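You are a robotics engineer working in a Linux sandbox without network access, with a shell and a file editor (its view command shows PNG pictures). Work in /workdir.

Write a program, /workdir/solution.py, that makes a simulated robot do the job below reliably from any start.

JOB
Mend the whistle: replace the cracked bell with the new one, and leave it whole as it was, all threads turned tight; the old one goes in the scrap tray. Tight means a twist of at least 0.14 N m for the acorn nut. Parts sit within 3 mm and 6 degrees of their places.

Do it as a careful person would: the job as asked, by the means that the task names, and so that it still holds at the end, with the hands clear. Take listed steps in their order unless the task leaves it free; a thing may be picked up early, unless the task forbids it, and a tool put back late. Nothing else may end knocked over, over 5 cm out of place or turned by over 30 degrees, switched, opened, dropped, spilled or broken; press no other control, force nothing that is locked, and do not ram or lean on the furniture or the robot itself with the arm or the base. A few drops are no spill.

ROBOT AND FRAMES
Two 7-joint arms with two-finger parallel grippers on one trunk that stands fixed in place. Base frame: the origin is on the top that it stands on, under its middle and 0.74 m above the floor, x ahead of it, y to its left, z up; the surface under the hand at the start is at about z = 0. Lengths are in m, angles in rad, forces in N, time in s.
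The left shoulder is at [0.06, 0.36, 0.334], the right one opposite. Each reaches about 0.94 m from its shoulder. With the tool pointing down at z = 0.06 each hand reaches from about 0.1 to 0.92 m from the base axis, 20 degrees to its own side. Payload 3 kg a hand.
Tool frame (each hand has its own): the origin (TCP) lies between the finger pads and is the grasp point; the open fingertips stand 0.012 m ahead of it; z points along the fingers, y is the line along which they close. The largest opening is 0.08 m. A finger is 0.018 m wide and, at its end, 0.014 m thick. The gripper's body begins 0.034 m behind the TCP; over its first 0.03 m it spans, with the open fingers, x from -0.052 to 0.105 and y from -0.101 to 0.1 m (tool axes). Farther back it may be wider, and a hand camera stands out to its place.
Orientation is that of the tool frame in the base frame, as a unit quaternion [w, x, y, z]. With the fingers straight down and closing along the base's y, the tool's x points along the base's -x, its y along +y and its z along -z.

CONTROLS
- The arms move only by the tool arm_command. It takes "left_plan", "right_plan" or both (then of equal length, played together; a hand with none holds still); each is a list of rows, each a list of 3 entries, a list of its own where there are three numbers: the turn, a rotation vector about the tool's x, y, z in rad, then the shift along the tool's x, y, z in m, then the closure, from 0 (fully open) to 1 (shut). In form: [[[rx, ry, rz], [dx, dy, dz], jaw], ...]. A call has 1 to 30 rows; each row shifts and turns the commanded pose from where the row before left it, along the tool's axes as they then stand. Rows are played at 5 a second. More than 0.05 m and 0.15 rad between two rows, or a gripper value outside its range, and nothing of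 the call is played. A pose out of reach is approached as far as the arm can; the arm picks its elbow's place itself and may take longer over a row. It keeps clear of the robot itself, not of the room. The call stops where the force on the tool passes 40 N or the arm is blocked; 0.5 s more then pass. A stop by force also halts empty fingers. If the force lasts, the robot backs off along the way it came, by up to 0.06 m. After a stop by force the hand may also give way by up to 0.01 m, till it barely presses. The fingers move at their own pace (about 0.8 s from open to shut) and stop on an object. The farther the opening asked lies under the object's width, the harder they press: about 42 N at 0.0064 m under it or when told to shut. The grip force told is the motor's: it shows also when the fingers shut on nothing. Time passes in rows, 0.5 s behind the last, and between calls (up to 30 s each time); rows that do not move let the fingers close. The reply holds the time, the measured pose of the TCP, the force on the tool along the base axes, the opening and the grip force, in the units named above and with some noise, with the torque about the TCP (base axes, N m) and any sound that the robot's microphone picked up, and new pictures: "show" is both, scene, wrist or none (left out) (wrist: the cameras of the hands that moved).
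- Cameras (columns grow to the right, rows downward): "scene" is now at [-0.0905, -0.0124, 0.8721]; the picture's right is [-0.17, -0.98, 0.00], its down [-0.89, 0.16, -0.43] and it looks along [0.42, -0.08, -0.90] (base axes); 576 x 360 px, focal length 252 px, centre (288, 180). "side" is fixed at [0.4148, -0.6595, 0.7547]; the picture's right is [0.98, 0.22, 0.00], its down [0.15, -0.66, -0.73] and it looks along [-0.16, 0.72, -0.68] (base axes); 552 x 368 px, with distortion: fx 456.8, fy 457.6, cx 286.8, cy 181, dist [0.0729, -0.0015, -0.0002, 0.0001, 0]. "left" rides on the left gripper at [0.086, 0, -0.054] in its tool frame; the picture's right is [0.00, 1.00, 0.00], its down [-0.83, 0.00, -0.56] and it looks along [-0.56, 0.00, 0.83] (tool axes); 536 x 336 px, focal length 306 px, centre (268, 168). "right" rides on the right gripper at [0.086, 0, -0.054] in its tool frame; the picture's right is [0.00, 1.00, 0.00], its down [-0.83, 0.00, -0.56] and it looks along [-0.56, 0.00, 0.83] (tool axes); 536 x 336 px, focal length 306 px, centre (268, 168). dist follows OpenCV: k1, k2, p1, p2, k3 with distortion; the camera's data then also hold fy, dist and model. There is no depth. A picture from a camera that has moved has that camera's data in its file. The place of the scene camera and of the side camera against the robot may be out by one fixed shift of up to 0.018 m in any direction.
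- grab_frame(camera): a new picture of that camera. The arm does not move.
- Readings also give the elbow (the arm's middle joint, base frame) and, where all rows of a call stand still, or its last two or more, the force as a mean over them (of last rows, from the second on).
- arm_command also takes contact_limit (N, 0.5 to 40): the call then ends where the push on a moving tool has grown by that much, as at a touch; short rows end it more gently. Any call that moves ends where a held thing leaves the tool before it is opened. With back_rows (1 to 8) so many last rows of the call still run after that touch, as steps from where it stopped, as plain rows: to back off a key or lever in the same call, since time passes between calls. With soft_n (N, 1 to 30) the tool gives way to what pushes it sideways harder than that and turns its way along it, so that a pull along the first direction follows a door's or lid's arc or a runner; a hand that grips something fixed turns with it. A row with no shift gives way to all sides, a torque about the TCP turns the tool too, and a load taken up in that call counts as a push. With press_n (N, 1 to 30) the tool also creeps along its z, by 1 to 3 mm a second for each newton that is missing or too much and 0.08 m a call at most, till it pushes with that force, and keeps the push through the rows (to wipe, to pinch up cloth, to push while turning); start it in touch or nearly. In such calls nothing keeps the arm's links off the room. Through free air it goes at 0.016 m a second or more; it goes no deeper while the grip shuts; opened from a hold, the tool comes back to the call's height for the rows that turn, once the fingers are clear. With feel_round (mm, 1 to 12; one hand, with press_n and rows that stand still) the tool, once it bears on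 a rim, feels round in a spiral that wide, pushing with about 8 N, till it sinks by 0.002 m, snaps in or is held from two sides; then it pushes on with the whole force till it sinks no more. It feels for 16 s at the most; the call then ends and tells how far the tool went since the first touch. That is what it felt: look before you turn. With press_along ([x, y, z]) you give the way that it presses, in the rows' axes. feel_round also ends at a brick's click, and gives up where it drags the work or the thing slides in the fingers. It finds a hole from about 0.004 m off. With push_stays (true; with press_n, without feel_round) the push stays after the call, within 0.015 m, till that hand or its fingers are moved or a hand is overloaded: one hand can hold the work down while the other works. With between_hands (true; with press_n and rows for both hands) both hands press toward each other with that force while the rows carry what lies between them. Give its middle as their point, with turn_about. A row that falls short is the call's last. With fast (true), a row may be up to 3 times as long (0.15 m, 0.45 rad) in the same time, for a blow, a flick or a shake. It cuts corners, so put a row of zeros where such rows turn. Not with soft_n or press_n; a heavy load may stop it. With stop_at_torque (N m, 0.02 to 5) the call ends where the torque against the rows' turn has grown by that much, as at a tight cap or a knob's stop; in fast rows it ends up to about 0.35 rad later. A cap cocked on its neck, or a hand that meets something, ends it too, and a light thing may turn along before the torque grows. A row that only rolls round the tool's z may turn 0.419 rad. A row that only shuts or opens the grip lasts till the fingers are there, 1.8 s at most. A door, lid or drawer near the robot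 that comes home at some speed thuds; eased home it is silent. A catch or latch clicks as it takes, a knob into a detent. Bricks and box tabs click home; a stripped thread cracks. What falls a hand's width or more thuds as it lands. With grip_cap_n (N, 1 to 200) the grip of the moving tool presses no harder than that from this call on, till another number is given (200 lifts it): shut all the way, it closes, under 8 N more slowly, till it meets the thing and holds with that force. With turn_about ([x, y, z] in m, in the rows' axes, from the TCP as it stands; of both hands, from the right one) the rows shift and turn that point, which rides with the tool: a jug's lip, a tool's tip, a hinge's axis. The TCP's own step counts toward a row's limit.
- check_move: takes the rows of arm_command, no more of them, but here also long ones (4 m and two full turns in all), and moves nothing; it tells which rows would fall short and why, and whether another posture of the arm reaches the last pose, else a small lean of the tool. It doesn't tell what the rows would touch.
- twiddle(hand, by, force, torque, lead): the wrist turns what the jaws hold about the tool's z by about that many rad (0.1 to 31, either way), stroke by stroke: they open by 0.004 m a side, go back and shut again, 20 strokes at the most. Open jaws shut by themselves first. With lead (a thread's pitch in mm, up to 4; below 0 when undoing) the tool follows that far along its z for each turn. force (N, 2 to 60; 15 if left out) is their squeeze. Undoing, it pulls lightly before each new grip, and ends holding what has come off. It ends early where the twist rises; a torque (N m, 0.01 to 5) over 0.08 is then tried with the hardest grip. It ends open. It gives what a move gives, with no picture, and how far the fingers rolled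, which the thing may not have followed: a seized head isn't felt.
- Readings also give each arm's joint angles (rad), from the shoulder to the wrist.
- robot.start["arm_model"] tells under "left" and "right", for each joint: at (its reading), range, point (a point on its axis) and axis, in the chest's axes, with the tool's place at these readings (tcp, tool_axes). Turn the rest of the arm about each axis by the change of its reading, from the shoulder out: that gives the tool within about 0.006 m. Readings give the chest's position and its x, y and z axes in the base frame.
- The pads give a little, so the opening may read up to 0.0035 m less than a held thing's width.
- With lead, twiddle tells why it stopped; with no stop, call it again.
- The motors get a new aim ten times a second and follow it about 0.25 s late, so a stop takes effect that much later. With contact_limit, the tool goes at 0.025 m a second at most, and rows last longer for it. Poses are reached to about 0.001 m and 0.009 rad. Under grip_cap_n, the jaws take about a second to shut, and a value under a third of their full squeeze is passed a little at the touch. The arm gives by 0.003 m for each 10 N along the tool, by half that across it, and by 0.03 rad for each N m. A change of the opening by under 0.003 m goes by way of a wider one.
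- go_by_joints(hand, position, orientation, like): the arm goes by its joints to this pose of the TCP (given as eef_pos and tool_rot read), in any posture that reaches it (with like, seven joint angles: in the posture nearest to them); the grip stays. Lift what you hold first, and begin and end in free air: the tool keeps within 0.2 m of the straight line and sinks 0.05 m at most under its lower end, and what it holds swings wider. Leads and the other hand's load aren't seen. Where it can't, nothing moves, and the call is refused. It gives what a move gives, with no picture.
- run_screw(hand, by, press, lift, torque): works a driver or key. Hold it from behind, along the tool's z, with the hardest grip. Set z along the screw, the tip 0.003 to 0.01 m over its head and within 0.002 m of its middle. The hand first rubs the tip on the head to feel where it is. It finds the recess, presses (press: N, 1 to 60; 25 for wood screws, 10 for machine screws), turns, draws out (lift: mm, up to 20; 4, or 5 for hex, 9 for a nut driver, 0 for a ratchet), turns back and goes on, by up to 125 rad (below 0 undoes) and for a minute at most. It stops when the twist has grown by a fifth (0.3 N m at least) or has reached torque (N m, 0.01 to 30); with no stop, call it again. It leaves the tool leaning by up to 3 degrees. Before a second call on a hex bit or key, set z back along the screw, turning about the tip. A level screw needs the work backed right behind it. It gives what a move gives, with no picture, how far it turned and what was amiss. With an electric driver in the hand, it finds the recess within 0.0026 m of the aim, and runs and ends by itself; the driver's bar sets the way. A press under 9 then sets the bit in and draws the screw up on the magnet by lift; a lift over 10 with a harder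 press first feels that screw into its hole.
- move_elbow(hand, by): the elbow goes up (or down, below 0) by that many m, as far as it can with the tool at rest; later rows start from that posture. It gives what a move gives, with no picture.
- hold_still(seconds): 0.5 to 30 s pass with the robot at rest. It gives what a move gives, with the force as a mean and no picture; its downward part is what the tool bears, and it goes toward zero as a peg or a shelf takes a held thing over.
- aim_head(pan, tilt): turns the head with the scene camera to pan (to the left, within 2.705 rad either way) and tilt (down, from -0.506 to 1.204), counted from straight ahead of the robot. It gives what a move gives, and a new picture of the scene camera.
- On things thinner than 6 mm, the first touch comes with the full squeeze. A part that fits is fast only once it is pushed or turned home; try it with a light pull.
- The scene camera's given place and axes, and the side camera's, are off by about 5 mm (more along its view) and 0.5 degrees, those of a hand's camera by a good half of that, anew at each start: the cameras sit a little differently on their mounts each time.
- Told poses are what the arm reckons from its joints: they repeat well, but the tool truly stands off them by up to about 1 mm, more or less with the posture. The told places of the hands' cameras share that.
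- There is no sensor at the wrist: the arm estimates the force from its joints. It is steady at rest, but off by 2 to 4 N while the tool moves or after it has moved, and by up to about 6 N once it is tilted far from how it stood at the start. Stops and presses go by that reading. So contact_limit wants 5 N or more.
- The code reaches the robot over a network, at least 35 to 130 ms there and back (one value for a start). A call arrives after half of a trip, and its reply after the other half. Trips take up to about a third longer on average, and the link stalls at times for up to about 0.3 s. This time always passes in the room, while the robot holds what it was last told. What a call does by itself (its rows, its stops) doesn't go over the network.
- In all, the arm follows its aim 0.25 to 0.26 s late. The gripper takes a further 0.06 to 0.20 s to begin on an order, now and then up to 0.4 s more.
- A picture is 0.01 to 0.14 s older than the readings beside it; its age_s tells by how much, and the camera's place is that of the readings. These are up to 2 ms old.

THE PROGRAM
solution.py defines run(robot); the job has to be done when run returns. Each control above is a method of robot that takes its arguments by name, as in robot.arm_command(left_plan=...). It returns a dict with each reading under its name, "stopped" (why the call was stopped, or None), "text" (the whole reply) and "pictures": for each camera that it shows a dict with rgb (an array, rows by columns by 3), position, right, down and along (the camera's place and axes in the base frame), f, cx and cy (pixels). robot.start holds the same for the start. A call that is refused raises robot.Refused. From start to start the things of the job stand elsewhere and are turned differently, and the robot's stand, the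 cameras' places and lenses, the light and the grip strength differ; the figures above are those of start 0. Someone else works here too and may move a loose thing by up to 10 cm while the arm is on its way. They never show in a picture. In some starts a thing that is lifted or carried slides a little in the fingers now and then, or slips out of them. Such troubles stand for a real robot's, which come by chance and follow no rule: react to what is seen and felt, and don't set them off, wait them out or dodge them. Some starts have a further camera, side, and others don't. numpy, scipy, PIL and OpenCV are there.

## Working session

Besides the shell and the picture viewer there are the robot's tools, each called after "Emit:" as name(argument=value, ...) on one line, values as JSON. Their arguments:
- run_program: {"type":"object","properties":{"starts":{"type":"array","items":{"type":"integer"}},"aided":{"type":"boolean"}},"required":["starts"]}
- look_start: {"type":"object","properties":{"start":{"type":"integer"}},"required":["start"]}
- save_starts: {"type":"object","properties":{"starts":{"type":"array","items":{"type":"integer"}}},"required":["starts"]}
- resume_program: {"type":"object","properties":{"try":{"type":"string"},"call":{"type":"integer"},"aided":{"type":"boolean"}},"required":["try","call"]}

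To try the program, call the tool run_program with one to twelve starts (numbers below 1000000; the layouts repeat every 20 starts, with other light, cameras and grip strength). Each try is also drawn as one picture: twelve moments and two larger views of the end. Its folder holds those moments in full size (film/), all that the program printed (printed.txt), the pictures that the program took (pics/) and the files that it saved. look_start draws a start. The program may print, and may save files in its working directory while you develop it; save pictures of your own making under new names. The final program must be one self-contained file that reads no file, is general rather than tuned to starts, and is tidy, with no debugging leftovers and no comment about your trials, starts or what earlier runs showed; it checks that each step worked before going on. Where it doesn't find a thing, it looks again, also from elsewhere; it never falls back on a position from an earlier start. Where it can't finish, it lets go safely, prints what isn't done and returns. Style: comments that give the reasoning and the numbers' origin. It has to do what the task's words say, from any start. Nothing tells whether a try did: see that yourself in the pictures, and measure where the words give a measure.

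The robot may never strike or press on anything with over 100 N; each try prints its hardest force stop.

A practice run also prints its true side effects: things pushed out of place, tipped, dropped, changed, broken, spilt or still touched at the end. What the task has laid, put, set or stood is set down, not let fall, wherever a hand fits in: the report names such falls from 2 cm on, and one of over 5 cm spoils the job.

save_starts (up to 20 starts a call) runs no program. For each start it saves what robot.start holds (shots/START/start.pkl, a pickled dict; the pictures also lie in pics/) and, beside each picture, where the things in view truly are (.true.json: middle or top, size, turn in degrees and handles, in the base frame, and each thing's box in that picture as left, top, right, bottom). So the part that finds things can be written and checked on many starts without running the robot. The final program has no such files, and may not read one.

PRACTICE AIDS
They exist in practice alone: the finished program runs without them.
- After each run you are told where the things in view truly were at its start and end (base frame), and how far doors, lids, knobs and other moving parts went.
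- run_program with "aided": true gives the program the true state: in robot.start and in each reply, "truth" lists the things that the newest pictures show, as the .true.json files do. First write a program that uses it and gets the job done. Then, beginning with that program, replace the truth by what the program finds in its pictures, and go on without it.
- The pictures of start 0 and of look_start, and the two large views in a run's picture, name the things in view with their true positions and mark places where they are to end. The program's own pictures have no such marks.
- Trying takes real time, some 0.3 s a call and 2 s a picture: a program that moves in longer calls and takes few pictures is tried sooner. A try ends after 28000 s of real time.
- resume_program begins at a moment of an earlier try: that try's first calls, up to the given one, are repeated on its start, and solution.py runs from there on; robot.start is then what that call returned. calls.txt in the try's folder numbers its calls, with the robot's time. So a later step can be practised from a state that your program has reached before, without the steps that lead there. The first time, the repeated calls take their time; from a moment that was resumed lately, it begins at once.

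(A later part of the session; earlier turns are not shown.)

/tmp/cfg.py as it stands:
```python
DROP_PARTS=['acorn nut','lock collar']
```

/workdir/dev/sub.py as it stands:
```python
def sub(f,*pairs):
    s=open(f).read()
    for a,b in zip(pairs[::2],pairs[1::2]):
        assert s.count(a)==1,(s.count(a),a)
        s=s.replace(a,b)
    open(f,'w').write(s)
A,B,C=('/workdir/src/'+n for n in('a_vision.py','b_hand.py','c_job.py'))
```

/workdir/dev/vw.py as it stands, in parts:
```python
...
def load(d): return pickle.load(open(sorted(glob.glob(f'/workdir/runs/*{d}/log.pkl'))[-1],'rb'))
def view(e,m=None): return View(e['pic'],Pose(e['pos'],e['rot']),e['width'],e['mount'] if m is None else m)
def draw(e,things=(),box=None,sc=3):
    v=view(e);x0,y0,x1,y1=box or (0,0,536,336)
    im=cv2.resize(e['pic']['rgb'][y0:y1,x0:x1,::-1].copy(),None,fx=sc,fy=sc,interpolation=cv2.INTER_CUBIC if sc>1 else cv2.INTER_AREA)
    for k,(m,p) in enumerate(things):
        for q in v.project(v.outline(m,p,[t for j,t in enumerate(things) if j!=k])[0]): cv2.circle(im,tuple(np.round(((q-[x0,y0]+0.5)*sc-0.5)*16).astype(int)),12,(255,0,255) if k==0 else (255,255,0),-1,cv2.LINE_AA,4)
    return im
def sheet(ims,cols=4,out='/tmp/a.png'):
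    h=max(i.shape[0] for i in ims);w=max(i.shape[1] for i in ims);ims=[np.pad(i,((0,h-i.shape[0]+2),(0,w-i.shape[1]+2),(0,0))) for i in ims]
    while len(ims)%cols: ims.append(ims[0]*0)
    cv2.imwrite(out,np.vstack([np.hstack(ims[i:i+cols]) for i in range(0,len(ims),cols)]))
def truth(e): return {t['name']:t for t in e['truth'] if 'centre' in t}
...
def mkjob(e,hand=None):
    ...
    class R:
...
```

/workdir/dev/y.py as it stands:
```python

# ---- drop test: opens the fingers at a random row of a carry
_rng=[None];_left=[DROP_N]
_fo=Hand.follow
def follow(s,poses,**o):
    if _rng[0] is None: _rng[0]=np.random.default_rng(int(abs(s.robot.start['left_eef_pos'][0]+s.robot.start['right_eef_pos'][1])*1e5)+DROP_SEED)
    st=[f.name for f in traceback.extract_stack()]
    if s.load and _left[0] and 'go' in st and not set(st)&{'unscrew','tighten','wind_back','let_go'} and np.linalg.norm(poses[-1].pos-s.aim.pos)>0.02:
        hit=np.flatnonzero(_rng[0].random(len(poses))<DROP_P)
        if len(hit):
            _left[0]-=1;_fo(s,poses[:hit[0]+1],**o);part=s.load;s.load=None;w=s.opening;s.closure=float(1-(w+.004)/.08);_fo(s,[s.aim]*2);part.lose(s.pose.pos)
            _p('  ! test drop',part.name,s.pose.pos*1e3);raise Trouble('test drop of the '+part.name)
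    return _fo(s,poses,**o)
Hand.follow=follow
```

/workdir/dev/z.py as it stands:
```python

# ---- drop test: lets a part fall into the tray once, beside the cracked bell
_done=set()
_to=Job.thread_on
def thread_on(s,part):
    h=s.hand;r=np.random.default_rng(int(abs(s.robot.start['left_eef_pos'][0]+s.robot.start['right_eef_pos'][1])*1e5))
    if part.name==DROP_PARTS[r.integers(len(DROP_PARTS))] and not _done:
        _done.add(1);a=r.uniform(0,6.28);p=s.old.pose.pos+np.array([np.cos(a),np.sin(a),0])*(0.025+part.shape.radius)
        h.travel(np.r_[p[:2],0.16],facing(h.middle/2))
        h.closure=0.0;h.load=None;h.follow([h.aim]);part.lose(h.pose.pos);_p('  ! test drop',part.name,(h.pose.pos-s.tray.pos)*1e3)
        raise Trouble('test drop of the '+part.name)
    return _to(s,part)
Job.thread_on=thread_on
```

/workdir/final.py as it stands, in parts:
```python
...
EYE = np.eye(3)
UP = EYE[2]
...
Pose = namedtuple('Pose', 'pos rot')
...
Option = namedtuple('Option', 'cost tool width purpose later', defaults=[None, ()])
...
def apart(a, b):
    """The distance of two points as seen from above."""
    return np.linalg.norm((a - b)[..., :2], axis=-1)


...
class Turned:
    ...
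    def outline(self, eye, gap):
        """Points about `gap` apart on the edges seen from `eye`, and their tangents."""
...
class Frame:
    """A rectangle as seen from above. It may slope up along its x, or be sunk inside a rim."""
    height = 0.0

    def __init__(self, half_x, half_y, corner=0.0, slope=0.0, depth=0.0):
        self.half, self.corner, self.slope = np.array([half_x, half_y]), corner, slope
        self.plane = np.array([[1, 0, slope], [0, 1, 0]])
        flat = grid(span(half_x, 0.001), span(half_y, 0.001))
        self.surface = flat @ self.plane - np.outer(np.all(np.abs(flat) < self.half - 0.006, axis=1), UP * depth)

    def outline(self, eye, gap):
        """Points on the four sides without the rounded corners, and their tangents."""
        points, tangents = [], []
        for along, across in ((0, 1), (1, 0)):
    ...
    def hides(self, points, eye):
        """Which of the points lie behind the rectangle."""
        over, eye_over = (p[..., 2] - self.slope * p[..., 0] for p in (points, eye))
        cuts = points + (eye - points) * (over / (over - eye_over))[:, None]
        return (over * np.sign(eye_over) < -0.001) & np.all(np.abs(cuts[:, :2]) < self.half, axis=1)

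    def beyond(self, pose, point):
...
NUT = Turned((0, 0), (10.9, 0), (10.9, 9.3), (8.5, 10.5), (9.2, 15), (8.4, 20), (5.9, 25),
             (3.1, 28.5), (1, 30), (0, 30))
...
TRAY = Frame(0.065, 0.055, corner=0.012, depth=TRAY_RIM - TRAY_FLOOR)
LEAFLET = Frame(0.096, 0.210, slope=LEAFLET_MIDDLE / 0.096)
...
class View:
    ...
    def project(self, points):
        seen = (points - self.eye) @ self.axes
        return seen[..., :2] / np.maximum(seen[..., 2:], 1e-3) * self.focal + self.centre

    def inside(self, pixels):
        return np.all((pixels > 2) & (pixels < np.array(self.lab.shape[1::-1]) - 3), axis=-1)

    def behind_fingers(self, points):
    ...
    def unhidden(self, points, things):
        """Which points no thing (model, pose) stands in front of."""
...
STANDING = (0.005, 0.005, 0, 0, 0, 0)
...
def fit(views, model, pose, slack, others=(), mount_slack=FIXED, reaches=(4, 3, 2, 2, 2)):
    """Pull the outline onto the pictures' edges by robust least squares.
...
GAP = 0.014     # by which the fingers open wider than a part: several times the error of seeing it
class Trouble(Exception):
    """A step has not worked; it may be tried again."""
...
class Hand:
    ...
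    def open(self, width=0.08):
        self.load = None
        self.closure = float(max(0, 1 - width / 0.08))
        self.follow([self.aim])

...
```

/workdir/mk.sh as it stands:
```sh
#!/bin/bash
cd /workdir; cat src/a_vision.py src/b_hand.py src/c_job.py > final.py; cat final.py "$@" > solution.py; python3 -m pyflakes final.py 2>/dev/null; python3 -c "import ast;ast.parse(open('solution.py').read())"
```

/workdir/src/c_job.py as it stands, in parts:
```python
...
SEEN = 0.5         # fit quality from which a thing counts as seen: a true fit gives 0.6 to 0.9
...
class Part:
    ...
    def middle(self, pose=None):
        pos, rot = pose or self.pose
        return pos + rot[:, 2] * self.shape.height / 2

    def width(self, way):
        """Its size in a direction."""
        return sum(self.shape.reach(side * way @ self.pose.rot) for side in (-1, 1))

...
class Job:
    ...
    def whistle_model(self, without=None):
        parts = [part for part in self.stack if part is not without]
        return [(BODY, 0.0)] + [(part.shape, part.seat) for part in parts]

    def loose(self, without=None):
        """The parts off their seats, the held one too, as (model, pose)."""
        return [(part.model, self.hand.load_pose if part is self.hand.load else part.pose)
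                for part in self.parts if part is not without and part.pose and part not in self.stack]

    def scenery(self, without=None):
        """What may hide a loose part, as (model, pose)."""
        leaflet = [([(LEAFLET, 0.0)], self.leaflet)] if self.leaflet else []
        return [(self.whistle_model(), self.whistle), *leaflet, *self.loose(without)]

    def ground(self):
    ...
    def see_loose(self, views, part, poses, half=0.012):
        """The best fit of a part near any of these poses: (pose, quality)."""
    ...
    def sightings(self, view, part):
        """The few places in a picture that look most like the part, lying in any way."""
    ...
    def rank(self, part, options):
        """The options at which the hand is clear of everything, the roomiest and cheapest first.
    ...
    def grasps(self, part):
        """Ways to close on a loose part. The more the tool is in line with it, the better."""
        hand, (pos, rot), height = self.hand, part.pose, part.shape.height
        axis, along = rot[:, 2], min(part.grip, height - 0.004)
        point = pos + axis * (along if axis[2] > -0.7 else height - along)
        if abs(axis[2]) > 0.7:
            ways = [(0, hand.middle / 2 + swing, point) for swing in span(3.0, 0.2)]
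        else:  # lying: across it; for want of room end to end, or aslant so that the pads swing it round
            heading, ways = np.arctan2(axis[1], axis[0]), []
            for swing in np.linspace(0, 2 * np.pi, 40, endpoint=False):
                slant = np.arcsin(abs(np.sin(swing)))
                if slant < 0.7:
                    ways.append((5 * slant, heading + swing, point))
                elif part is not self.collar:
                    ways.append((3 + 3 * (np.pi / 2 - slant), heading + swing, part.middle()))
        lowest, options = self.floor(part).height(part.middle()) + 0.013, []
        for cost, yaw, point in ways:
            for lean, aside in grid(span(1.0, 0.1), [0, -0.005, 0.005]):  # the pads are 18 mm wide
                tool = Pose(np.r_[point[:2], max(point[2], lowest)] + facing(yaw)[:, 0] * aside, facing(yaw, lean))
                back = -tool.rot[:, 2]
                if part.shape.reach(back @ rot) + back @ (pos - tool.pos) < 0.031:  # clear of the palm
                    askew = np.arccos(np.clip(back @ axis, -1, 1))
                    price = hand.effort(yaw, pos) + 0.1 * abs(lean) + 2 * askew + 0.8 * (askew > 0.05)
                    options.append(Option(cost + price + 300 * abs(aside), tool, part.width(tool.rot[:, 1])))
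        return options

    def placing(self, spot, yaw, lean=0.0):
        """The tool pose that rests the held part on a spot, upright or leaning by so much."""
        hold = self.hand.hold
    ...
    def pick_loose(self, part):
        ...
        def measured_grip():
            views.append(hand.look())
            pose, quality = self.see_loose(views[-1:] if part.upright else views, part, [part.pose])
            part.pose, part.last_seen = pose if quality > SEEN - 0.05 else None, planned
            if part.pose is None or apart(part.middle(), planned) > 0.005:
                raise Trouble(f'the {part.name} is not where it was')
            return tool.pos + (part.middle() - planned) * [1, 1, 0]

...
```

```bash
cd /workdir; python3 dev/sum.py 059 | cut -c1-200
```

```text
059_start180 grip 24.1 left short 0 | -0.50 119.0 -1.0 ; -0.58 119.0 -2.0 ; -0.52 113.0 -2.0 ; -0.48 113.0 -3.0 ; -0.43 112.0 -3.0 [ 0.2 -0.5]
     515    stop [340.5 -94.3 158.6]  ['heard: thud'] F [0.5, 1.1, 0.9]
     515   ! test drop lock collar [-12.8  35.8 121.6]
     515   ! put_on test drop of the lock collar
059_start181 grip 37.0 left short 0 | 4.79 -71.0 0.0 ; 5.32 101.0 0.0 ; 5.77 -86.0 0.0 ; 6.40 85.0 1.0 ; 7.03 -103.0 0.0 [ 0.2 -0.3]
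     515    stop [377.5  -7.7 160.9]  ['heard: thud'] F [0.5, -1.0, 0.1]
     515   ! test drop lock collar [ 27.8  22.3 123.9]
     515   ! put_on test drop of the lock collar
     655   ! pick_loose the right hand has no way to handle the lock collar there
     655   ! put_away the right hand has no way to handle the lock collar there
     706   ! pick_loose the left hand has no way to handle the lock collar there
     706   ! put_away the left hand has no way to handle the lock collar there
     718   ! pick_loose the left hand has no way to handle the lock collar there
     718   ! put_away the left hand has no way to handle the lock collar there
     742   ! pick_loose the right hand has no way to handle the lock collar there
     742   ! put_away the right hand has no way to handle the lock collar there
     750   ! pick_loose the right hand has no way to handle the lock collar there
     750   ! put_away the right hand has no way to handle the lock collar there
     775   ! pick_loose the left hand has no way to handle the lock collar there
     775   ! put_away the left hand has no way to handle the lock collar there
     802   ! pick_loose the right hand has no way to handle the lock collar there
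     802   ! put_away the right hand has no way to handle the lock collar there
     828   ! pick_loose the left hand has no way to handle the lock collar there
     828   ! put_away the left hand has no way to handle the lock collar there
     853   ! pick_loose the right hand has no way to handle the lock collar there
     853   ! put_away the right hand has no way to handle the lock collar there
059_start183 grip 41.2  short 0 | 0.08 60.0 -1.0 ; -0.09 59.0 -1.0 ; -0.13 56.0 -1.0 ; -0.33 54.0 -1.0 ; 0.02 53.0 -1.0 [-0.5 -0.3]
     588    stop [253.5 -42.9 160.3]  ['heard: thud'] F [1.3, 0.4, 1.3]
     588   ! test drop acorn nut [  4.1  37.3 123.3]
     588   ! put_on test drop of the acorn nut
059_start185 grip 20.5 left short 0 | 4.75 -75.0 0.0 ; 5.41 98.0 0.0 ; 5.88 -90.0 0.0 ; 6.59 78.0 -1.0 ; 7.11 -108.0 0.0 [0.1 0.2]
     604    stop [ 317.3 -135.4  159.1]  ['heard: thud'] F [-1.4, 0.4, 1.6]
     604   ! test drop acorn nut [-31.9  -5.5 122.1]
     604   ! put_on test drop of the acorn nut
     668   ! pick_loose the acorn nut is not where it was
     668   ! put_away the acorn nut is not where it was
     767   ! pick_loose the acorn nut is not where it was
     767   ! put_away the acorn nut is not where it was
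     857   ! pick_loose the acorn nut is not where it was
     857   ! put_away the acorn nut is not where it was
     866   ! find the acorn nut was not found
     968   ! pick_loose the acorn nut is not where it was
     968   ! put_away the acorn nut is not where it was
     1061   ! pick_loose the acorn nut is not where it was
     1061   ! put_away the acorn nut is not where it was
     1151   ! pick_loose the acorn nut is not where it was
     1151   ! put_away the acorn nut is not where it was
     1241   ! pick_loose the acorn nut is not where it was
     1241   ! put_away the acorn nut is not where it was
     1251   ! find the acorn nut was not found
     1356   ! pick_loose the acorn nut is not where it was
     1356   ! put_away the acorn nut is not where it was
     1451   ! pick_loose the acorn nut is not where it was
     1451   ! put_away the acorn nut is not where it was
     1542   ! pick_loose the acorn nut is not where it was
     1542   ! put_away the acorn nut is not where it was
     1628   ! pick_loose the acorn nut is not where it was
     1628   ! put_away the acorn nut is not where it was
     1636   ! find the acorn nut was not found
     1744   ! pick_loose the acorn nut is not where it was
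     1744   ! put_away the acorn nut is not where it was
     1837   ! pick_loose the acorn nut is not where it was
     1837   ! put_away the acorn nut is not where it was
     1928   ! pick_loose the acorn nut is not where it was
     1928   ! put_away the acorn nut is not where it was
     2017   ! pick_loose the acorn nut is not where it was
     2017   ! put_away the acorn nut is not where it was
     2129   ! pick_loose the acorn nut is not where it was
     2129   ! put_away the acorn nut is not where it was
     2223   ! pick_loose the acorn nut is not where it was
     2223   ! put_away the acorn nut is not where it was
```

```bash
cd /workdir && awk '$1>=604 && $1<=866' runs/059_start185/dbg.txt | grep -v "crown\|sightings\|posture" | cut -c1-150 | head -50
```

```text
604    stop [ 317.3 -135.4  159.1]  ['heard: thud'] F [-1.4, 0.4, 1.6]
604   ! test drop acorn nut [-31.9  -5.5 122.1]
604   ! put_on test drop of the acorn nut
604 recover right
611 find acorn nut right
616 inspect acorn nut right
625   plan inspect cost 0.7 [ 315.9 -137.4  130. ] yaw -6 lean 0  0
636   plan inspect cost 0.7 [ 315.9 -137.4  130. ] yaw 97 lean 0  0
647    fit #69 inspect acorn nut q 0.70 [ 316.3 -135.9   28. ] err [-0.7  0.1  0. ] tilt 0/0
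647   -> 0.70
647 put_away acorn nut right
647 pick_loose acorn nut right
647   plan pick_loose cost 3.5 [ 311.4 -136.9   27.2] yaw 11 lean -6  0
664    fit #70 measured_grip acorn nut q 0.83 [ 317.  -135.7   28. ] err [-0.   0.3  0. ] tilt 0/0
668    fit #71 measured_grip acorn nut q 0.38 [ 330.3 -132.8   28. ] err [13.3  3.2  0. ] tilt 0/0
668   ! pick_loose the acorn nut is not where it was
668   ! put_away the acorn nut is not where it was
668 recover right
678 find acorn nut right
682 inspect acorn nut right
711 calibrate left
716    fit #73 see_whistle whistle body q 0.87 [360.7  16.8  84.2] err [ 0.7 -2.2 -0.8] tilt 0/0
733    fit #76 calibrate whistle body q 0.84 [359.7  19.1  84.2] err [-0.3  0.1 -0.8] tilt 0/0
734   plan inspect cost 0.7 [ 313.8 -134.1  130. ] yaw -97 lean 0  0
744   plan inspect cost 0.7 [ 313.8 -134.1  130. ] yaw 6 lean 0  0
755    fit #78 inspect acorn nut q 0.87 [ 316.8 -135.6   28. ] err [-0.2  0.4  0. ] tilt 0/0
755   -> 0.80
755 put_away acorn nut left
755 pick_loose acorn nut left
755   plan pick_loose cost 3.6 [ 311.8 -135.6   27.2] yaw -0 lean -6  0
762    fit #79 measured_grip acorn nut q 0.89 [ 316.9 -135.6   28. ] err [-0.1  0.4  0. ] tilt 0/0
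767    fit #80 measured_grip acorn nut q 0.37 [ 315.5 -135.7   28. ] err [-1.5  0.3  0. ] tilt 0/0
767   ! pick_loose the acorn nut is not where it was
767   ! put_away the acorn nut is not where it was
767 recover left
777 find acorn nut left
809 inspect acorn nut right
818   plan inspect cost 1.1 [ 314.8 -134.2  130. ] yaw -29 lean 0  0
828   plan inspect cost 0.7 [ 314.8 -134.2  130. ] yaw 97 lean 0  0
840    fit #83 inspect acorn nut q 0.80 [ 316.5 -136.1   28. ] err [-0.5 -0.1  0. ] tilt 0/0
840   -> 0.75
840 put_away acorn nut right
840 pick_loose acorn nut right
840   plan pick_loose cost 4.1 [ 311.5 -136.4   27.2] yaw -177 lean 6  0
857    fit #84 measured_grip acorn nut q 0.11 [ 305.  -148.6   28. ] err [-12.  -12.6   0. ] tilt 0/0
857   ! pick_loose the acorn nut is not where it was
857   ! put_away the acorn nut is not where it was
857 recover right
866 find acorn nut right
866   ! find the acorn nut was not found
```

```bash
cd /workdir && python3 - <<'EOF'
import sys
sys.path.insert(0,'dev')
from vw import *
L=load('059_start185');ims=[]
for k in (70,71,80,84):
    e=L[k];p=Pose(np.array([.317,-.1357,.013]),EYE)
    ims.append(draw(e,[([(NUT,0.)],p)],None,1.5))
    j=mkjob(e);v=view(e);print(k,v.outline([(NUT,0.)],p,j.scenery(j.nut))[2],fit([v],[(NUT,0.)],p,STANDING,j.scenery(j.nut))[1])
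sheet(ims,2)
EOF
```

```text
70 1.0 0.8250640785694122
71 0.8666666666666667 0.31832287296191114
80 0.7867647058823529 0.36968841724345514
84 0.07407407407407407 0.24180632189055465
```

View /tmp/a.png

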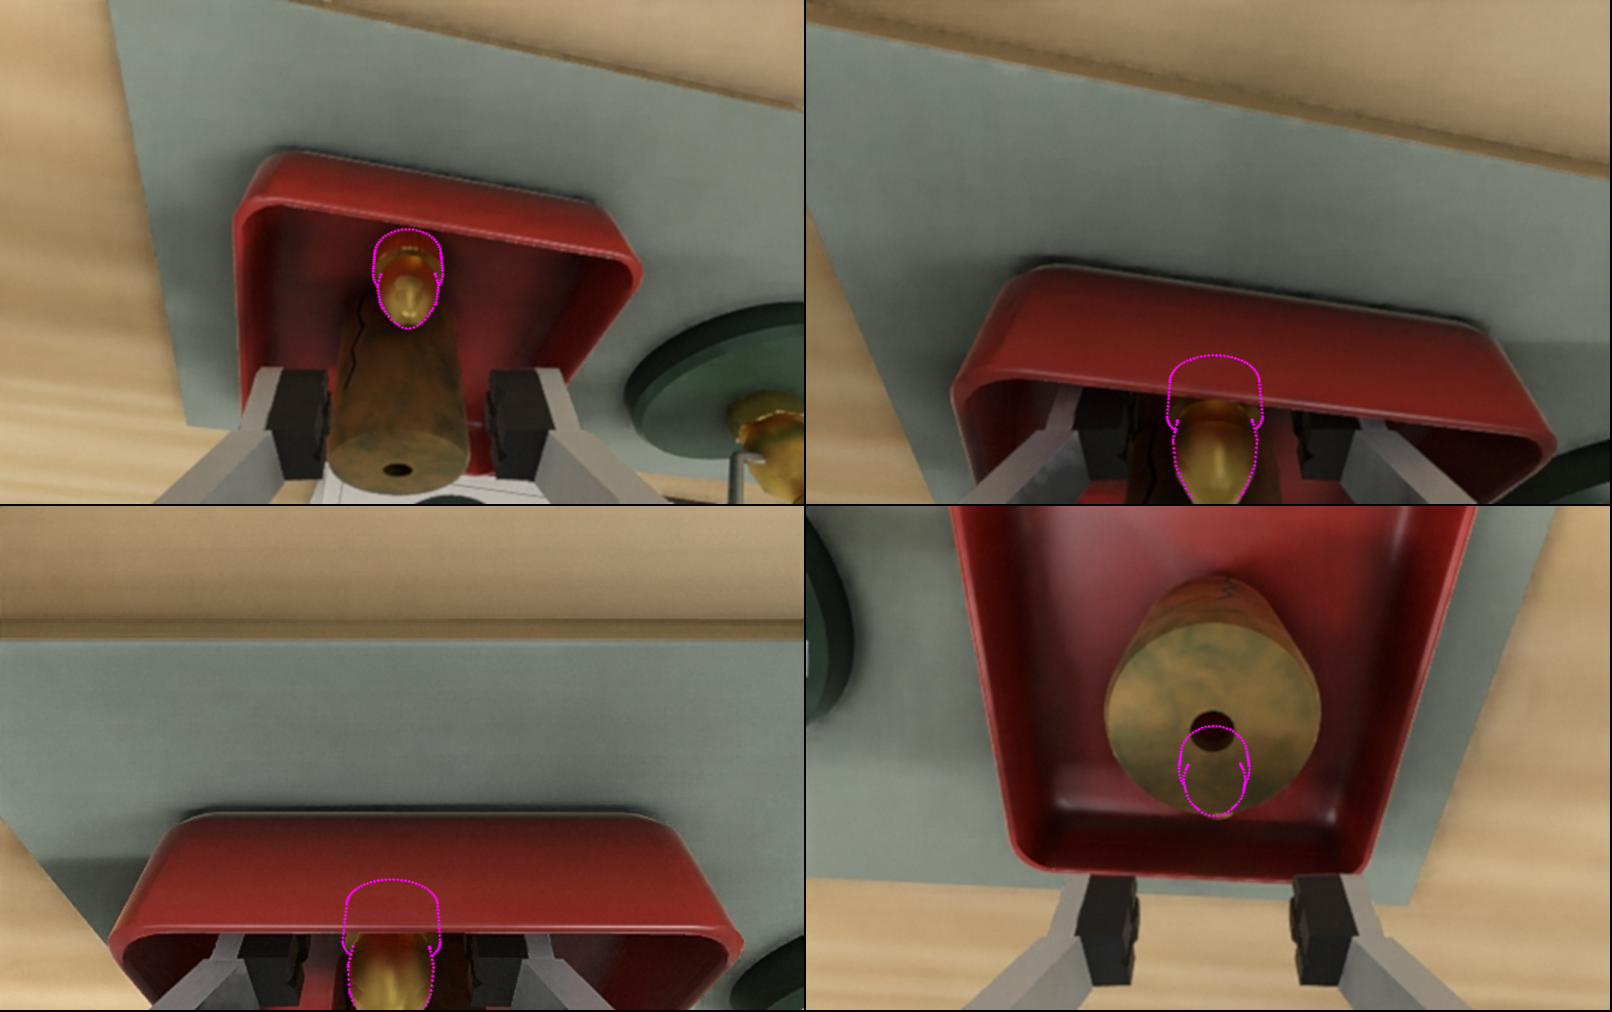

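```bash
cd /workdir && for d in runs/048_*; do tail -1 $d/printed.txt | cut -c1-60 | sed "s|^|$d |"; done; python3 - <<'EOF'
import sys
sys.path.insert(0,'dev')
from vw import *
L=load('048_start131')
ks=[k for k,e in enumerate(L) if e['tag']=='inspect']
e=L[-1];print(len(L),e['tag'],{n:(t['centre'],t['tilt']) for n,t in truth(e).items()})
EOF
grep " ! \|inspect.*q 0.[5-9]" runs/048_start131/dbg.txt | cut -c1-130 | awk 'NR<14 || NR%6==0' | head -40
```

```text
runs/048_start130 The whistle is mended.
runs/048_start131 Not done: the lock collar is not fitted; the acorn nut is no
runs/048_start133 The whistle is mended.
runs/048_start134 The whistle is mended.
runs/048_start135 The whistle is mended.
runs/048_start136 The whistle is mended.
runs/048_start137 The whistle is mended.
runs/048_start138 The whistle is mended.
573 lookouts {'new bell': ([0.36, 0.119, 0.116], 0), 'lock collar': ([0.365, 0.222, 0.021], 90), 'acorn nut': ([0.38, 0.239, 0.024], 0), 'cracked bell': ([0.349, -0.03, 0.04], 0), 'leaflet': ([0.622, 0.016, 0.133], 0)}
78    fit #8 inspect new bell q 0.90 [280.9 282.7  36. ] err [-0.1 -0.3 -0. ] tilt 0/0
343   ! go set_down right [380.8 314.3  89.7] to [380.4 314.3  52.1] [0.918, 0.942, 0.297, 1.293, -0.305, 0.941, 0.88] t: 343.1
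343   ! set_down the lock collar slipped out of the fingers
343   ! put_away the lock collar slipped out of the fingers
446    fit #49 inspect lock collar q 0.83 [379.8 312.4  13.5] err [-1.2 -1.6 -0.5] tilt 0/0
614   ! test drop lock collar [370.6 229.9 245.5]
614   ! go travel left [370.6 229.9 245.5] to [359.9 119.7 245. ] [-0.333, -0.716, 0.777, 2.81, 0.592, 0.977, -0.283] t: 614.4
614   ! thread_on test drop of the lock collar
614   ! put_on test drop of the lock collar
796   ! go travel right [ 545.2 -116.8  161.3] to [ 544.1 -116.3  130. ] [-0.548, 0.454, 1.019, 2.218, -0.572, 0.757, -0.843] t: 7
870   ! find the lock collar was not found
1140   ! find the lock collar was not found
1606   ! find the lock collar was not found
2826   ! find the lock collar was not found
4382   ! put_away the lock collar is not where it was
7355   ! find the lock collar was not found
```

```bash
cd /workdir && grep "lock collar q" runs/048_start131/dbg.txt | awk '$1>614' | python3 -c "
import sys,re,numpy as np
for l in sys.stdin:
    m=re.search(r'err \[(.*?)\]',l)
    if m and np.linalg.norm(np.array(m[1].split(),float))<25: print(l.strip()[:140])
" | head -24; python3 - <<'EOF'
import sys
sys.path.insert(0,'dev')
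from vw import *
L=load('048_start131');ims=[]
ks=[k for k,e in enumerate(L) if e['tag']=='lookouts' and k>60][:8]
for k in ks:
    e=L[k];v=view(e);px=v.project(np.array([.365,.222,.021])).astype(int)
    if v.inside(px):
        box=(max(px[0]-30,0),max(px[1]-30,0),px[0]+30,min(px[1]+30,336));im=draw(e,[],box,5);cv2.putText(im,str(k),(3,14),0,.5,(0,255,255));ims.append(im)
sheet(ims,4)
EOF
```

```text
5394    fit #381 sightings lock collar q 0.61 [371.5 222.1  20.7] err [ 6.5  0.1 -0.3] tilt 90/90
6412    fit #448 sightings lock collar q 0.66 [365.3 220.9  20.9] err [ 0.3 -1.1 -0.1] tilt 91/90
6868    fit #476 sightings lock collar q 0.62 [365.3 221.2  20.9] err [ 0.3 -0.8 -0.1] tilt 90/90
```

View /tmp/a.png

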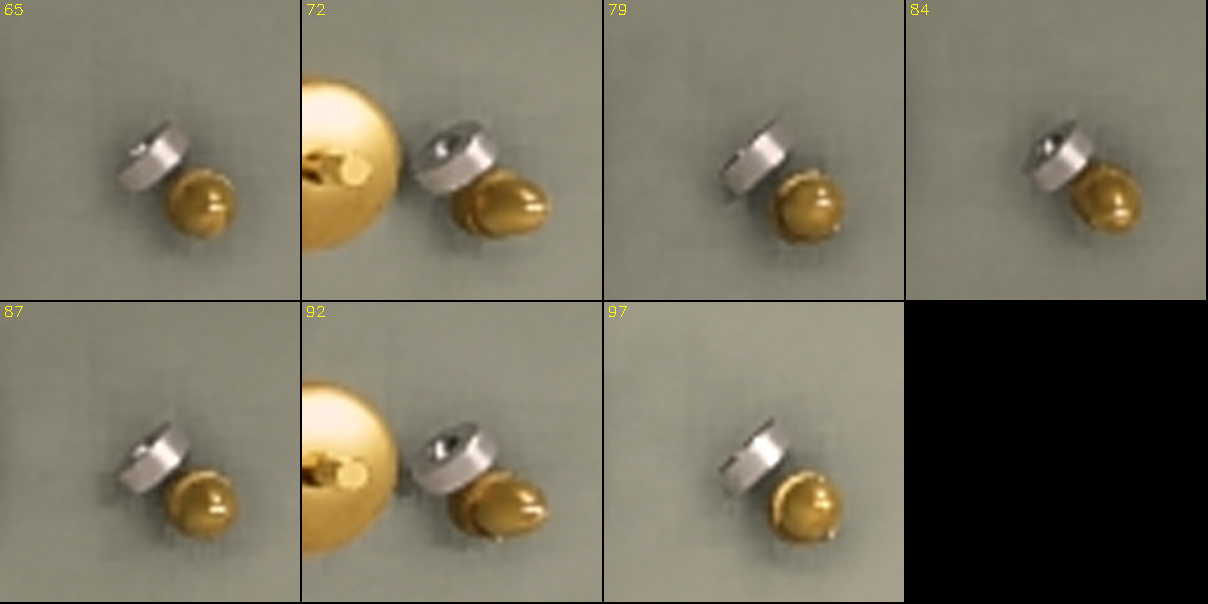

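```bash
cd /workdir && cat > dev/sight_data.py <<'EOF'
import sys;sys.path.insert(0,'/workdir/dev')
from vw import *
import os
out=[]
for f in sorted(glob.glob('/workdir/runs/0[345]*/log.pkl')):
    try: L=pickle.load(open(f,'rb'))
    except Exception: continue
    T={};seen={}
    for k,e in enumerate(L):
        if not e.get('truth'): continue
        T.update(truth(e))
        if e['tag']=='lookouts' and 'state' in e and k+1<len(L):
            n=e['state']['part'];t=T.get(n)
            if not t or e['state']['parts'][n] is not None or 'board' not in e['state'] or not e['state']['board']: continue
            c=np.array(t['centre']);v=view(e)
            if c[2]>.1 or not v.inside(v.project(c)) or v.behind_fingers(c[None])[0]: continue
            if n=='new bell' and k<12: continue
            key=(n,*np.round(c/.01).astype(int));seen[key]=seen.get(key,0)+1
            if seen[key]<=(5 if 60<t['tilt']<120 and n=='lock collar' else 2): out.append((f.split('/')[-2],k,n,c,t['tilt'],e))
pickle.dump(out,open('/tmp/sight.pkl','wb'))
import collections;print(len(out),collections.Counter((o[2],int(round(o[4]/45)*45)) for o in out))
EOF
python3 dev/sight_data.py; cat > dev/sight.py <<'EOF'
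import sys;sys.path.insert(0,'/workdir/dev')
from vw import *
import multiprocessing as mp,collections,time
cv2.setNumThreads(1)
D=pickle.load(open('/tmp/sight.pkl','rb'))
if len(sys.argv)>1: D=[d for d in D if eval(sys.argv[1],dict(n=d[2],tilt=d[4],run=d[0]))]
def go(d):
    run,k,n,c,tl,e=d;j=mkjob(e);part=next(p for p in j.parts if p.name==n);v=view(e);log=[]
    f=j.see_loose
    def sl(*a):
        r=f(*a);log.append((part.middle(r[0]),r[1]));return r
    j.see_loose=sl;t=time.time()
    s=j.sightings(v,part)
    a=next((i for i,(m,q) in enumerate(log) if np.linalg.norm(m-c)<.012),-1);b=next((i for i,m in enumerate(s) if np.linalg.norm(m-c)<.012),-1)
    vis=v.unhidden(c[None],j.scenery(part))[0]
    return run[:3]+run[9:]+'#%d'%k,n,tl,a,b,vis,time.time()-t,[(m*1e3).round().astype(int).tolist() for m in s]
with mp.Pool(2) as p: R=p.map(go,D,1)
G=collections.defaultdict(list)
for r in R: G[r[1],int(round(r[2]/45)*45)].append(r)
for g,v in sorted(G.items()):
    print(g,len(v),'first',sum(r[4]==0 for r in v),'top',sum(r[4]>=0 for r in v),'|',*['%s:%d/%d%s'%(r[0],r[3],r[4],'' if r[5] else 'h') for r in v if r[4]!=0])
print('time',np.mean([r[6] for r in R]))
EOF
./mk.sh dev/probe.py; time python3 dev/sight.py "n=='lock collar'"
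```

```text
118 Counter({('acorn nut', 90): 30, ('acorn nut', 0): 27, ('lock collar', 0): 19, ('lock collar', 90): 15, ('new bell', 0): 12, ('cracked bell', 90): 5, ('lock collar', 180): 3, ('cracked bell', 135): 2, ('cracked bell', 0): 2, ('cracked bell', 180): 2, ('acorn nut', 135): 1})
('lock collar', 0) 19 first 19 top 19 |
('lock collar', 90) 15 first 7 top 13 | 048131#65:-1/-1 048131#72:2/1 048131#79:9/1 048131#84:4/1 058173#93:1/1 058173#215:1/1 058173#225:-1/-1 058173#232:8/1
('lock collar', 180) 3 first 3 top 3 |
time 9.396508087983003
real	2m56.301s
user	5m46.570s
sys	0m0.191s
```

```bash
cd /workdir && cat > /tmp/p.py <<'EOF'
import sys;sys.path.insert(0,'dev')
from sub import *
sub(A,'''    height = 0.0

    def __init__(self, half_x''','''    height = 0.0
    RIM = 0.006  # the width of a rim

    def __init__(self, half_x''',
"        self.half, self.corner, self.slope = np.array([half_x, half_y]), corner, slope\n",
"        self.half, self.corner, self.slope, self.depth = np.array([half_x, half_y]), corner, slope, depth\n",
"        self.surface = flat @ self.plane - np.outer(np.all(np.abs(flat) < self.half - 0.006, axis=1), UP * depth)\n",
"""        self.surface = flat @ self.plane - np.outer(self.covers(flat, self.RIM), UP * depth)

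    def covers(self, points, margin=0.0):
        return np.all(np.abs(points[:, :2]) < self.half - margin, axis=1)
""",
'''        """Which of the points lie behind the rectangle."""''','''        """Which of the points lie behind the rectangle, or in it and behind its rim."""''',
"        return (over * np.sign(eye_over) < -0.001) & np.all(np.abs(cuts[:, :2]) < self.half, axis=1)\n",
"""        sunk = self.covers(points) & (self.depth > 0)
        return (over * np.sign(eye_over) < -0.001) & np.where(sunk, ~self.covers(cuts, self.RIM), self.covers(cuts))
""")
sub(C,'''        leaflet = [([(LEAFLET, 0.0)], self.leaflet)] if self.leaflet else []
        return [(self.whistle_model(), self.whistle), *leaflet, *self.loose(without)]
''','''        frames = [([(frame, 0.0)], pose) for frame, pose in ((TRAY, self.tray), (LEAFLET, self.leaflet)) if pose]
        return [(self.whistle_model(), self.whistle), *frames, *self.loose(without)]
''',
'''            part.pose, part.last_seen = pose if quality > SEEN - 0.05 else None, planned
            if part.pose is None or apart(part.middle(), planned) > 0.005:
                raise Trouble(f'the {part.name} is not where it was')
''','''            in_sight = views[-1].outline(part.model, part.pose, self.scenery(part))[2] > 0.5
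            if in_sight:  # else the last measure stands, and the fingers will tell
                part.pose, part.last_seen = pose if quality > SEEN - 0.05 else None, planned
            if part.pose is None or apart(part.middle(), planned) > 0.005:
                raise Trouble(f'the {part.name} is not where it was')
''',
'''                    options.append(Option(cost + price + 300 * abs(aside), tool, part.width(tool.rot[:, 1])))
        return options
''','''                    options.append(Option(cost + price + 300 * abs(aside), tool, part.width(tool.rot[:, 1])))
        # In a tight place the fingers make do with half their gap.
        narrow = [option._replace(cost=option.cost + 3, width=option.width - GAP / 2) for option in options]
        return options + narrow * part.astray
''')
EOF
python3 /tmp/p.py; ./mk.sh; cat > /tmp/t.py <<'EOF'
import sys,time
sys.path.insert(0,'/workdir/dev')
from vw import *
import collections
S=collections.defaultdict(list)
for d in ('058_start155','058_start171','058_start172','058_start173','058_start166','059_start185','059_start183','059_start180'):
    L=load(d)
    for k,e in enumerate(L):
        if e['tag']=='measured_grip':
            j=mkjob(e);part=next(p for p in j.parts if p.name==e['state']['part']);v=view(e)
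            S[part.name,L[k-1]['tag']=='measured_grip'].append('%.2f'%v.outline(part.model,part.pose,j.scenery(part))[2]+('/%.2f'%j.see_loose([v],part,[part.pose])[1] if d[:3]=='059' else ''))
for k,v in S.items(): print(k,*v)
L=load('059_start181');e=[e for e in L if 'state' in e][-1];j=mkjob(e);c=j.collar;c.astray=True
if c.pose is None: c.pose=Pose(np.array([.377,-.008,.013]),EYE)
j.old.pose=Pose(np.array([.335,.239,.009]),EYE)
t=time.time();R=j.rank(c,j.grasps(c));print(time.time()-t,len(R),[(round(o.cost,1),o.width) for o in R[:4]])
EOF
python3 /tmp/t.py
```

```text
('new bell', False) 1.00 1.00 1.00 1.00 1.00 1.00 1.00 1.00/0.86 1.00/0.87 1.00/0.84
('new bell', True) 0.76 0.75 0.77 0.85 0.88 0.88 0.85 0.87/0.83 0.81/0.85 0.76/0.81
('lock collar', False) 1.00 1.00 1.00 1.00 1.00 1.00 1.00 1.00 1.00 1.00 1.00 1.00 1.00/0.74 1.00/0.77 1.00/0.75 1.00/0.80 1.00/0.72
('lock collar', True) 1.00 1.00 1.00 1.00 1.00 0.87 1.00 1.00 1.00 1.00 1.00 1.00/0.73 1.00/0.75 1.00/0.72 1.00/0.90 1.00/0.75
('acorn nut', False) 1.00 1.00 1.00 1.00 1.00 1.00/0.87 0.87/0.80 0.85/0.94 0.10/0.11 0.00/0.09 0.83/0.80 0.86/0.90 0.22/0.48 0.00/0.08 0.84/0.80 0.84/0.91 0.06/0.11 0.00/0.08 0.83/0.79 0.83/0.94 0.13/0.26 0.00/0.11 0.90/0.75 1.00/0.89 1.00/0.86 1.00/0.88 1.00/0.86
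('acorn nut', True) 0.78 0.75 0.80 1.00 0.77 0.85 0.89/0.81 0.47/0.55 0.35/0.57 0.52/0.41 0.36/0.59 0.03/0.00 0.53/0.39 0.33/0.47 0.54/0.37 0.33/0.45 0.50/0.49 0.80/0.81 0.83/0.72 0.83/0.76 0.78/0.88
('cracked bell', False) 1.00/0.79 1.00/0.77 1.00/0.81 1.00/0.71
('cracked bell', True) 0.81/0.69 0.86/0.72 0.79/0.68 0.76/0.65
0.7205033302307129 15 [(np.float64(6.1), np.float64(0.017)), (np.float64(7.0), np.float64(0.017)), (np.float64(7.0), np.float64(0.017)), (np.float64(7.3), np.float64(0.017))]
```

```bash
cd /workdir && sed -i 's/self.scenery(part))\[2\] > 0.5$/self.scenery(part))[2] > 0.65/' src/c_job.py && grep -n "in_sight" src/c_job.py && ./mk.sh dev/probe.py /tmp/cfg.py dev/z.py
```

```text
596:            in_sight = views[-1].outline(part.model, part.pose, self.scenery(part))[2] > 0.65
597:            if in_sight:  # else the last measure stands, and the fingers will tell
```

Emit:
run_program(starts=[181,185,187,189], aided=true)

```text
start 181: the program ran to its end; ended at 1113 s after 789 calls; force stops 0; side effects: none; picture: runs/060_start181/film.png
truly, at the start (base frame, m): new bell middle [0.323, 0.314, 0.036], turned 28.0 degrees; lock collar middle [0.36, 0.12, 0.147], turned -90.0 degrees; acorn nut middle [0.36, 0.12, 0.167], turned -90.0 degrees; cracked bell middle [0.36, 0.12, 0.116], turned -90.0 degrees; scrap tray top [0.35, -0.03, 0.013], turned 90.0 degrees; leaflet middle [0.587, 0.097, 0.133], turned -94.0 degrees; scrap tray middle [0.35, -0.03, 0.023], turned -90.0 degrees; whistle body middle [0.36, 0.119, 0.085], turned -90.0 degrees; whistle board middle [0.35, 0.12, 0.005], turned -90.0 degrees
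truly, at the end (base frame, m): new bell middle [0.36, 0.12, 0.116], turned 4.0 degrees; lock collar middle [0.36, 0.12, 0.147], turned 64.0 degrees; acorn nut middle [0.36, 0.12, 0.167], turned 21.0 degrees; cracked bell middle [0.35, -0.029, 0.04], turned -64.0 degrees; scrap tray top [0.35, -0.03, 0.013], turned 90.0 degrees
Trouble: test drop of the lock collar.
The whistle is mended.

start 185: the program ran to its end; ended at 1088 s after 756 calls; force stops 0; side effects: none; picture: runs/060_start185/film.png
truly, at the start (base frame, m): new bell middle [0.349, 0.24, 0.036], turned 144.0 degrees; lock collar middle [0.36, 0.02, 0.147], turned -90.0 degrees; acorn nut middle [0.36, 0.02, 0.167], turned -90.0 degrees; cracked bell middle [0.36, 0.02, 0.116], turned -90.0 degrees; scrap tray top [0.35, -0.13, 0.013], turned 90.0 degrees; leaflet middle [0.585, 0.053, 0.133], turned -95.0 degrees
truly, at the end (base frame, m): new bell middle [0.361, 0.019, 0.116], turned 119.0 degrees; lock collar middle [0.361, 0.019, 0.147], turned -93.0 degrees; acorn nut middle [0.361, 0.019, 0.167], turned 8.0 degrees; cracked bell middle [0.349, -0.131, 0.04], turned -69.0 degrees; scrap tray top [0.35, -0.13, 0.013], turned 90.0 degrees
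Trouble: test drop of the acorn nut.
The whistle is mended.

start 187: the program ran to its end; ended at 1095 s after 779 calls; force stops 0; side effects: none; picture: runs/060_start187/film.png
truly, at the start (base frame, m): new bell middle [0.312, 0.233, 0.036], turned -141.0 degrees; lock collar middle [0.26, 0.07, 0.147], turned -90.0 degrees; acorn nut middle [0.26, 0.07, 0.167], turned -90.0 degrees; cracked bell middle [0.26, 0.07, 0.116], turned -90.0 degrees; scrap tray top [0.25, -0.08, 0.013], turned 90.0 degrees; leaflet middle [0.465, -0.009, 0.133], turned -90.0 degrees; scrap tray middle [0.25, -0.08, 0.023], turned -90.0 degrees
truly, at the end (base frame, m): new bell middle [0.259, 0.072, 0.116], turned -171.0 degrees; lock collar middle [0.259, 0.072, 0.147], turned 104.0 degrees; acorn nut middle [0.259, 0.072, 0.167], turned 73.0 degrees; cracked bell middle [0.25, -0.082, 0.04], turned -63.0 degrees; scrap tray top [0.25, -0.08, 0.013], turned 90.0 degrees
Trouble: test drop of the acorn nut.
The whistle is mended.

start 189: the program ran to its end; ended at 977 s after 727 calls; force stops 0; side effects: none; picture: runs/060_start189/film.png
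truly, at the start (base frame, m): new bell middle [0.217, -0.017, 0.036], turned -102.0 degrees; lock collar middle [0.31, -0.08, 0.147], turned -90.0 degrees; acorn nut middle [0.31, -0.08, 0.167], turned -90.0 degrees; cracked bell middle [0.31, -0.08, 0.116], turned -90.0 degrees; scrap tray top [0.3, -0.23, 0.013], turned 90.0 degrees; leaflet middle [0.532, -0.015, 0.133], turned -90.0 degrees; scrap tray middle [0.3, -0.23, 0.023], turned -90.0 degrees; whistle body middle [0.31, -0.081, 0.085], turned -90.0 degrees
truly, at the end (base frame, m): new bell middle [0.309, -0.079, 0.116], turned -126.0 degrees; lock collar middle [0.309, -0.079, 0.147], turned -79.0 degrees; acorn nut middle [0.309, -0.079, 0.167], turned 11.0 degrees; cracked bell middle [0.299, -0.226, 0.04], turned -63.0 degrees; scrap tray top [0.3, -0.23, 0.013], turned 90.0 degrees; scrap tray middle [0.3, -0.23, 0.023], turned -90.0 degrees
Trouble: the cracked bell slipped out of the fingers.
Trouble: the right hand stopped 17 mm short of its aim.
The whistle is mended.
```

```bash
cd /workdir; python3 dev/sum.py 060 | cut -c1-200 | head -60
```

```text
060_start181 grip 37.0  short 0 | -0.19 121.0 3.0 ; -0.21 122.0 2.0 ; -0.21 115.0 2.0 ; -0.28 110.0 2.0 ; -0.20 109.0 2.0 [ 0.2 -0.3]
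     540    stop [377.6  -4.6 158.6]  ['heard: thud'] F [2.4, -1.5, 2.4]
     540   ! test drop lock collar [ 28.1  25.  121.6]
     540   ! put_on test drop of the lock collar
060_start185 grip 20.7 left short 6 | 0.09 106.0 -2.0 ; 0.14 104.0 -2.0 ; 0.14 101.0 -2.0 ; 0.01 100.0 -2.0 ; 0.18 100.0 -2.0 [-0.2 -0.3]
     616    stop [ 313.8 -133.3  160.2]  ['heard: thud'] F [-1.0, -1.0, 0.3]
     616   ! test drop acorn nut [-35.5  -3.4 123.2]
     616   ! put_on test drop of the acorn nut
060_start187 grip 21.3 left short 0 | -0.21 171.0 -2.0 ; -0.12 170.0 -2.0 ; -0.21 168.0 -2.0 ; -0.43 167.0 -3.0 ; -0.09 167.0 -4.0 [-0.9  1. ]
     539    stop [ 223.  -104.5  159.4]  ['heard: thud'] F [-1.9, 2.6, 0.1]
     539   ! test drop acorn nut [-27.  -24.5 122.4]
     539   ! put_on test drop of the acorn nut
060_start189 grip 39.8 left short 0 | -0.41 126.0 0.0 ; -0.42 125.0 0.0 ; -0.50 117.0 0.0 ; -0.41 102.0 0.0 ; -0.41 101.0 0.0 [-0.   0.2]
     460   ! go pick_from_stem left [309.5 -79.4 211.7] to [309.9 -79.7 212.2] [-0.62, -0.627, 1.625, 2.302, 0.792, 0.969, 0.497] t: 46
     460   ! pick_from_stem the cracked bell slipped out of the fingers
     460   ! put_away the cracked bell slipped out of the fingers
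     623   ! go travel right [ 288.3 -258.5  177. ] to [ 284.6 -259.8  160. ] [-0.571, -1.719, 1.363, 3.035, 1.374, 1.744, -0.874] t: 6
     623   ! put_on the right hand stopped 17 mm short of its aim
```

```bash
cd /workdir && grep "short stroke" runs/060_start185/dbg.txt runs/058_start171/dbg.txt | cut -c1-170; grep " rise" runs/060_start185/dbg.txt | tail -22 | cut -c1-80;  grep " rise" runs/060_start189/dbg.txt | tail -12 | cut -c1-80
```

```text
runs/060_start185/dbg.txt:308   short stroke [-0.1  0.1 -0.1] [ 0.6 -0.3  3.4] [0.354, 0.077, 0.543, 2.443, -0.072, 0.634, 1.157]
runs/060_start185/dbg.txt:314   short stroke [-0.   0.1  0.1] [ 0.5 -0.5  3.3] [0.328, 0.075, 0.569, 2.447, -0.072, 0.63, 0.651]
runs/060_start185/dbg.txt:320   short stroke [ 0.   0.3 -0. ] [ 0.7 -0.5  3.6] [0.302, 0.075, 0.593, 2.447, -0.073, 0.63, 0.155]
runs/060_start185/dbg.txt:326   short stroke [-0.  -0.2 -0. ] [ 0.9 -0.4  3.7] [0.276, 0.079, 0.62, 2.443, -0.079, 0.639, -0.342]
runs/060_start185/dbg.txt:333   short stroke [-0.2 -0.  -0.1] [ 1.1 -0.2  3.4] [0.246, 0.08, 0.649, 2.443, -0.084, 0.634, -0.838]
runs/060_start185/dbg.txt:340   short stroke [-0.2 -0.2  0.1] [ 1.1 -0.1  3.4] [0.216, 0.082, 0.679, 2.445, -0.091, 0.632, -1.333]
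runs/058_start171/dbg.txt:298   short stroke [ 0.   0.2 -0. ] [ 0.1 -0.1  2.6] [0.487, 0.309, 0.534, 2.154, -0.234, 0.73, -0.126]
runs/058_start171/dbg.txt:304   short stroke [ 0.1 -0.1  0.2] [0.5 0.3 2.7] [0.415, 0.328, 0.607, 2.145, -0.276, 0.747, -0.6]
runs/058_start171/dbg.txt:310   short stroke [-0.  -0.1 -0.2] [0.2 0.1 2.6] [0.339, 0.346, 0.686, 2.147, -0.323, 0.75, -1.061]
830   rise 5.96 rel 70.0 body -1.0 [ 1.9 -0.3]
842   rise 5.48 rel -100.0 body -2.0 [ 1.7 -0.2]
854   rise 4.96 rel 87.0 body -2.0 [ 2. -0.]
865   rise 4.34 rel -86.0 body -2.0 [ 2. -0.]
875   rise 3.71 rel 104.0 body -2.0 [ 2.  -0.3]
887   rise 3.04 rel -69.0 body -2.0 [ 1.9 -0.3]
899   rise 2.42 rel 120.0 body -2.0 [ 2.  -0.1]
910   rise 1.87 rel -52.0 body -2.0 [ 1.9 -0. ]
921   rise 1.23 rel 136.0 body -2.0 [ 2.  -0.2]
933   rise 0.54 rel -36.0 body -2.0 [ 1.9 -0.5]
939   rise 0.92 rel -36.0 body -2.0 [-0.1 -0. ]
948   rise 0.62 rel -82.0 body -2.0 [-0.4  0.2]
957   rise 0.53 rel -128.0 body -2.0 [-0.1  0.2]
966   rise 0.43 rel -174.0 body -2.0 [-0.2 -0. ]
976   rise 0.32 rel 140.0 body -2.0 [-0.1  0.1]
986   rise 0.02 rel 109.0 body -2.0 [-0.   0.3]
996   rise 0.12 rel 107.0 body -2.0 [-0.  -0.1]
1005   rise 0.09 rel 106.0 body -2.0 [-0.4  0.1]
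1012   rise 0.14 rel 104.0 body -2.0 [ 0.  -0.1]
1021   rise 0.14 rel 101.0 body -2.0 [-0.1  0.1]
1030   rise 0.01 rel 100.0 body -2.0 [-0.1  0. ]
1039   rise 0.18 rel 100.0 body -2.0 [-0.2 -0.3]
858   rise 0.25 rel -17.0 body 0.0 [-0.1  0.1]
865   rise 0.12 rel -63.0 body 0.0 [-0.1  0.1]
873   rise 0.03 rel -108.0 body 0.0 [-0.   0.2]
881   rise -0.09 rel -153.0 body 0.0 [0.1 0.2]
889   rise -0.26 rel 162.0 body 0.0 [0.3 0.4]
896   rise -0.39 rel 130.0 body 0.0 [0.3 0. ]
904   rise -0.42 rel 127.0 body 0.0 [0.1 0.3]
911   rise -0.41 rel 126.0 body 0.0 [0.2 0.1]
921   rise -0.42 rel 125.0 body 0.0 [0.  0.1]
931   rise -0.50 rel 117.0 body 0.0 [0. 0.]
943   rise -0.41 rel 102.0 body 0.0 [0.  0.3]
954   rise -0.41 rel 101.0 body 0.0 [-0.   0.2]
```

```bash
cd /workdir && echo "DROP_N=2;DROP_P=0.012;DROP_SEED=0" > /tmp/cfg.py; ./mk.sh dev/probe.py /tmp/cfg.py dev/y.py
```

```text
(no output)
```

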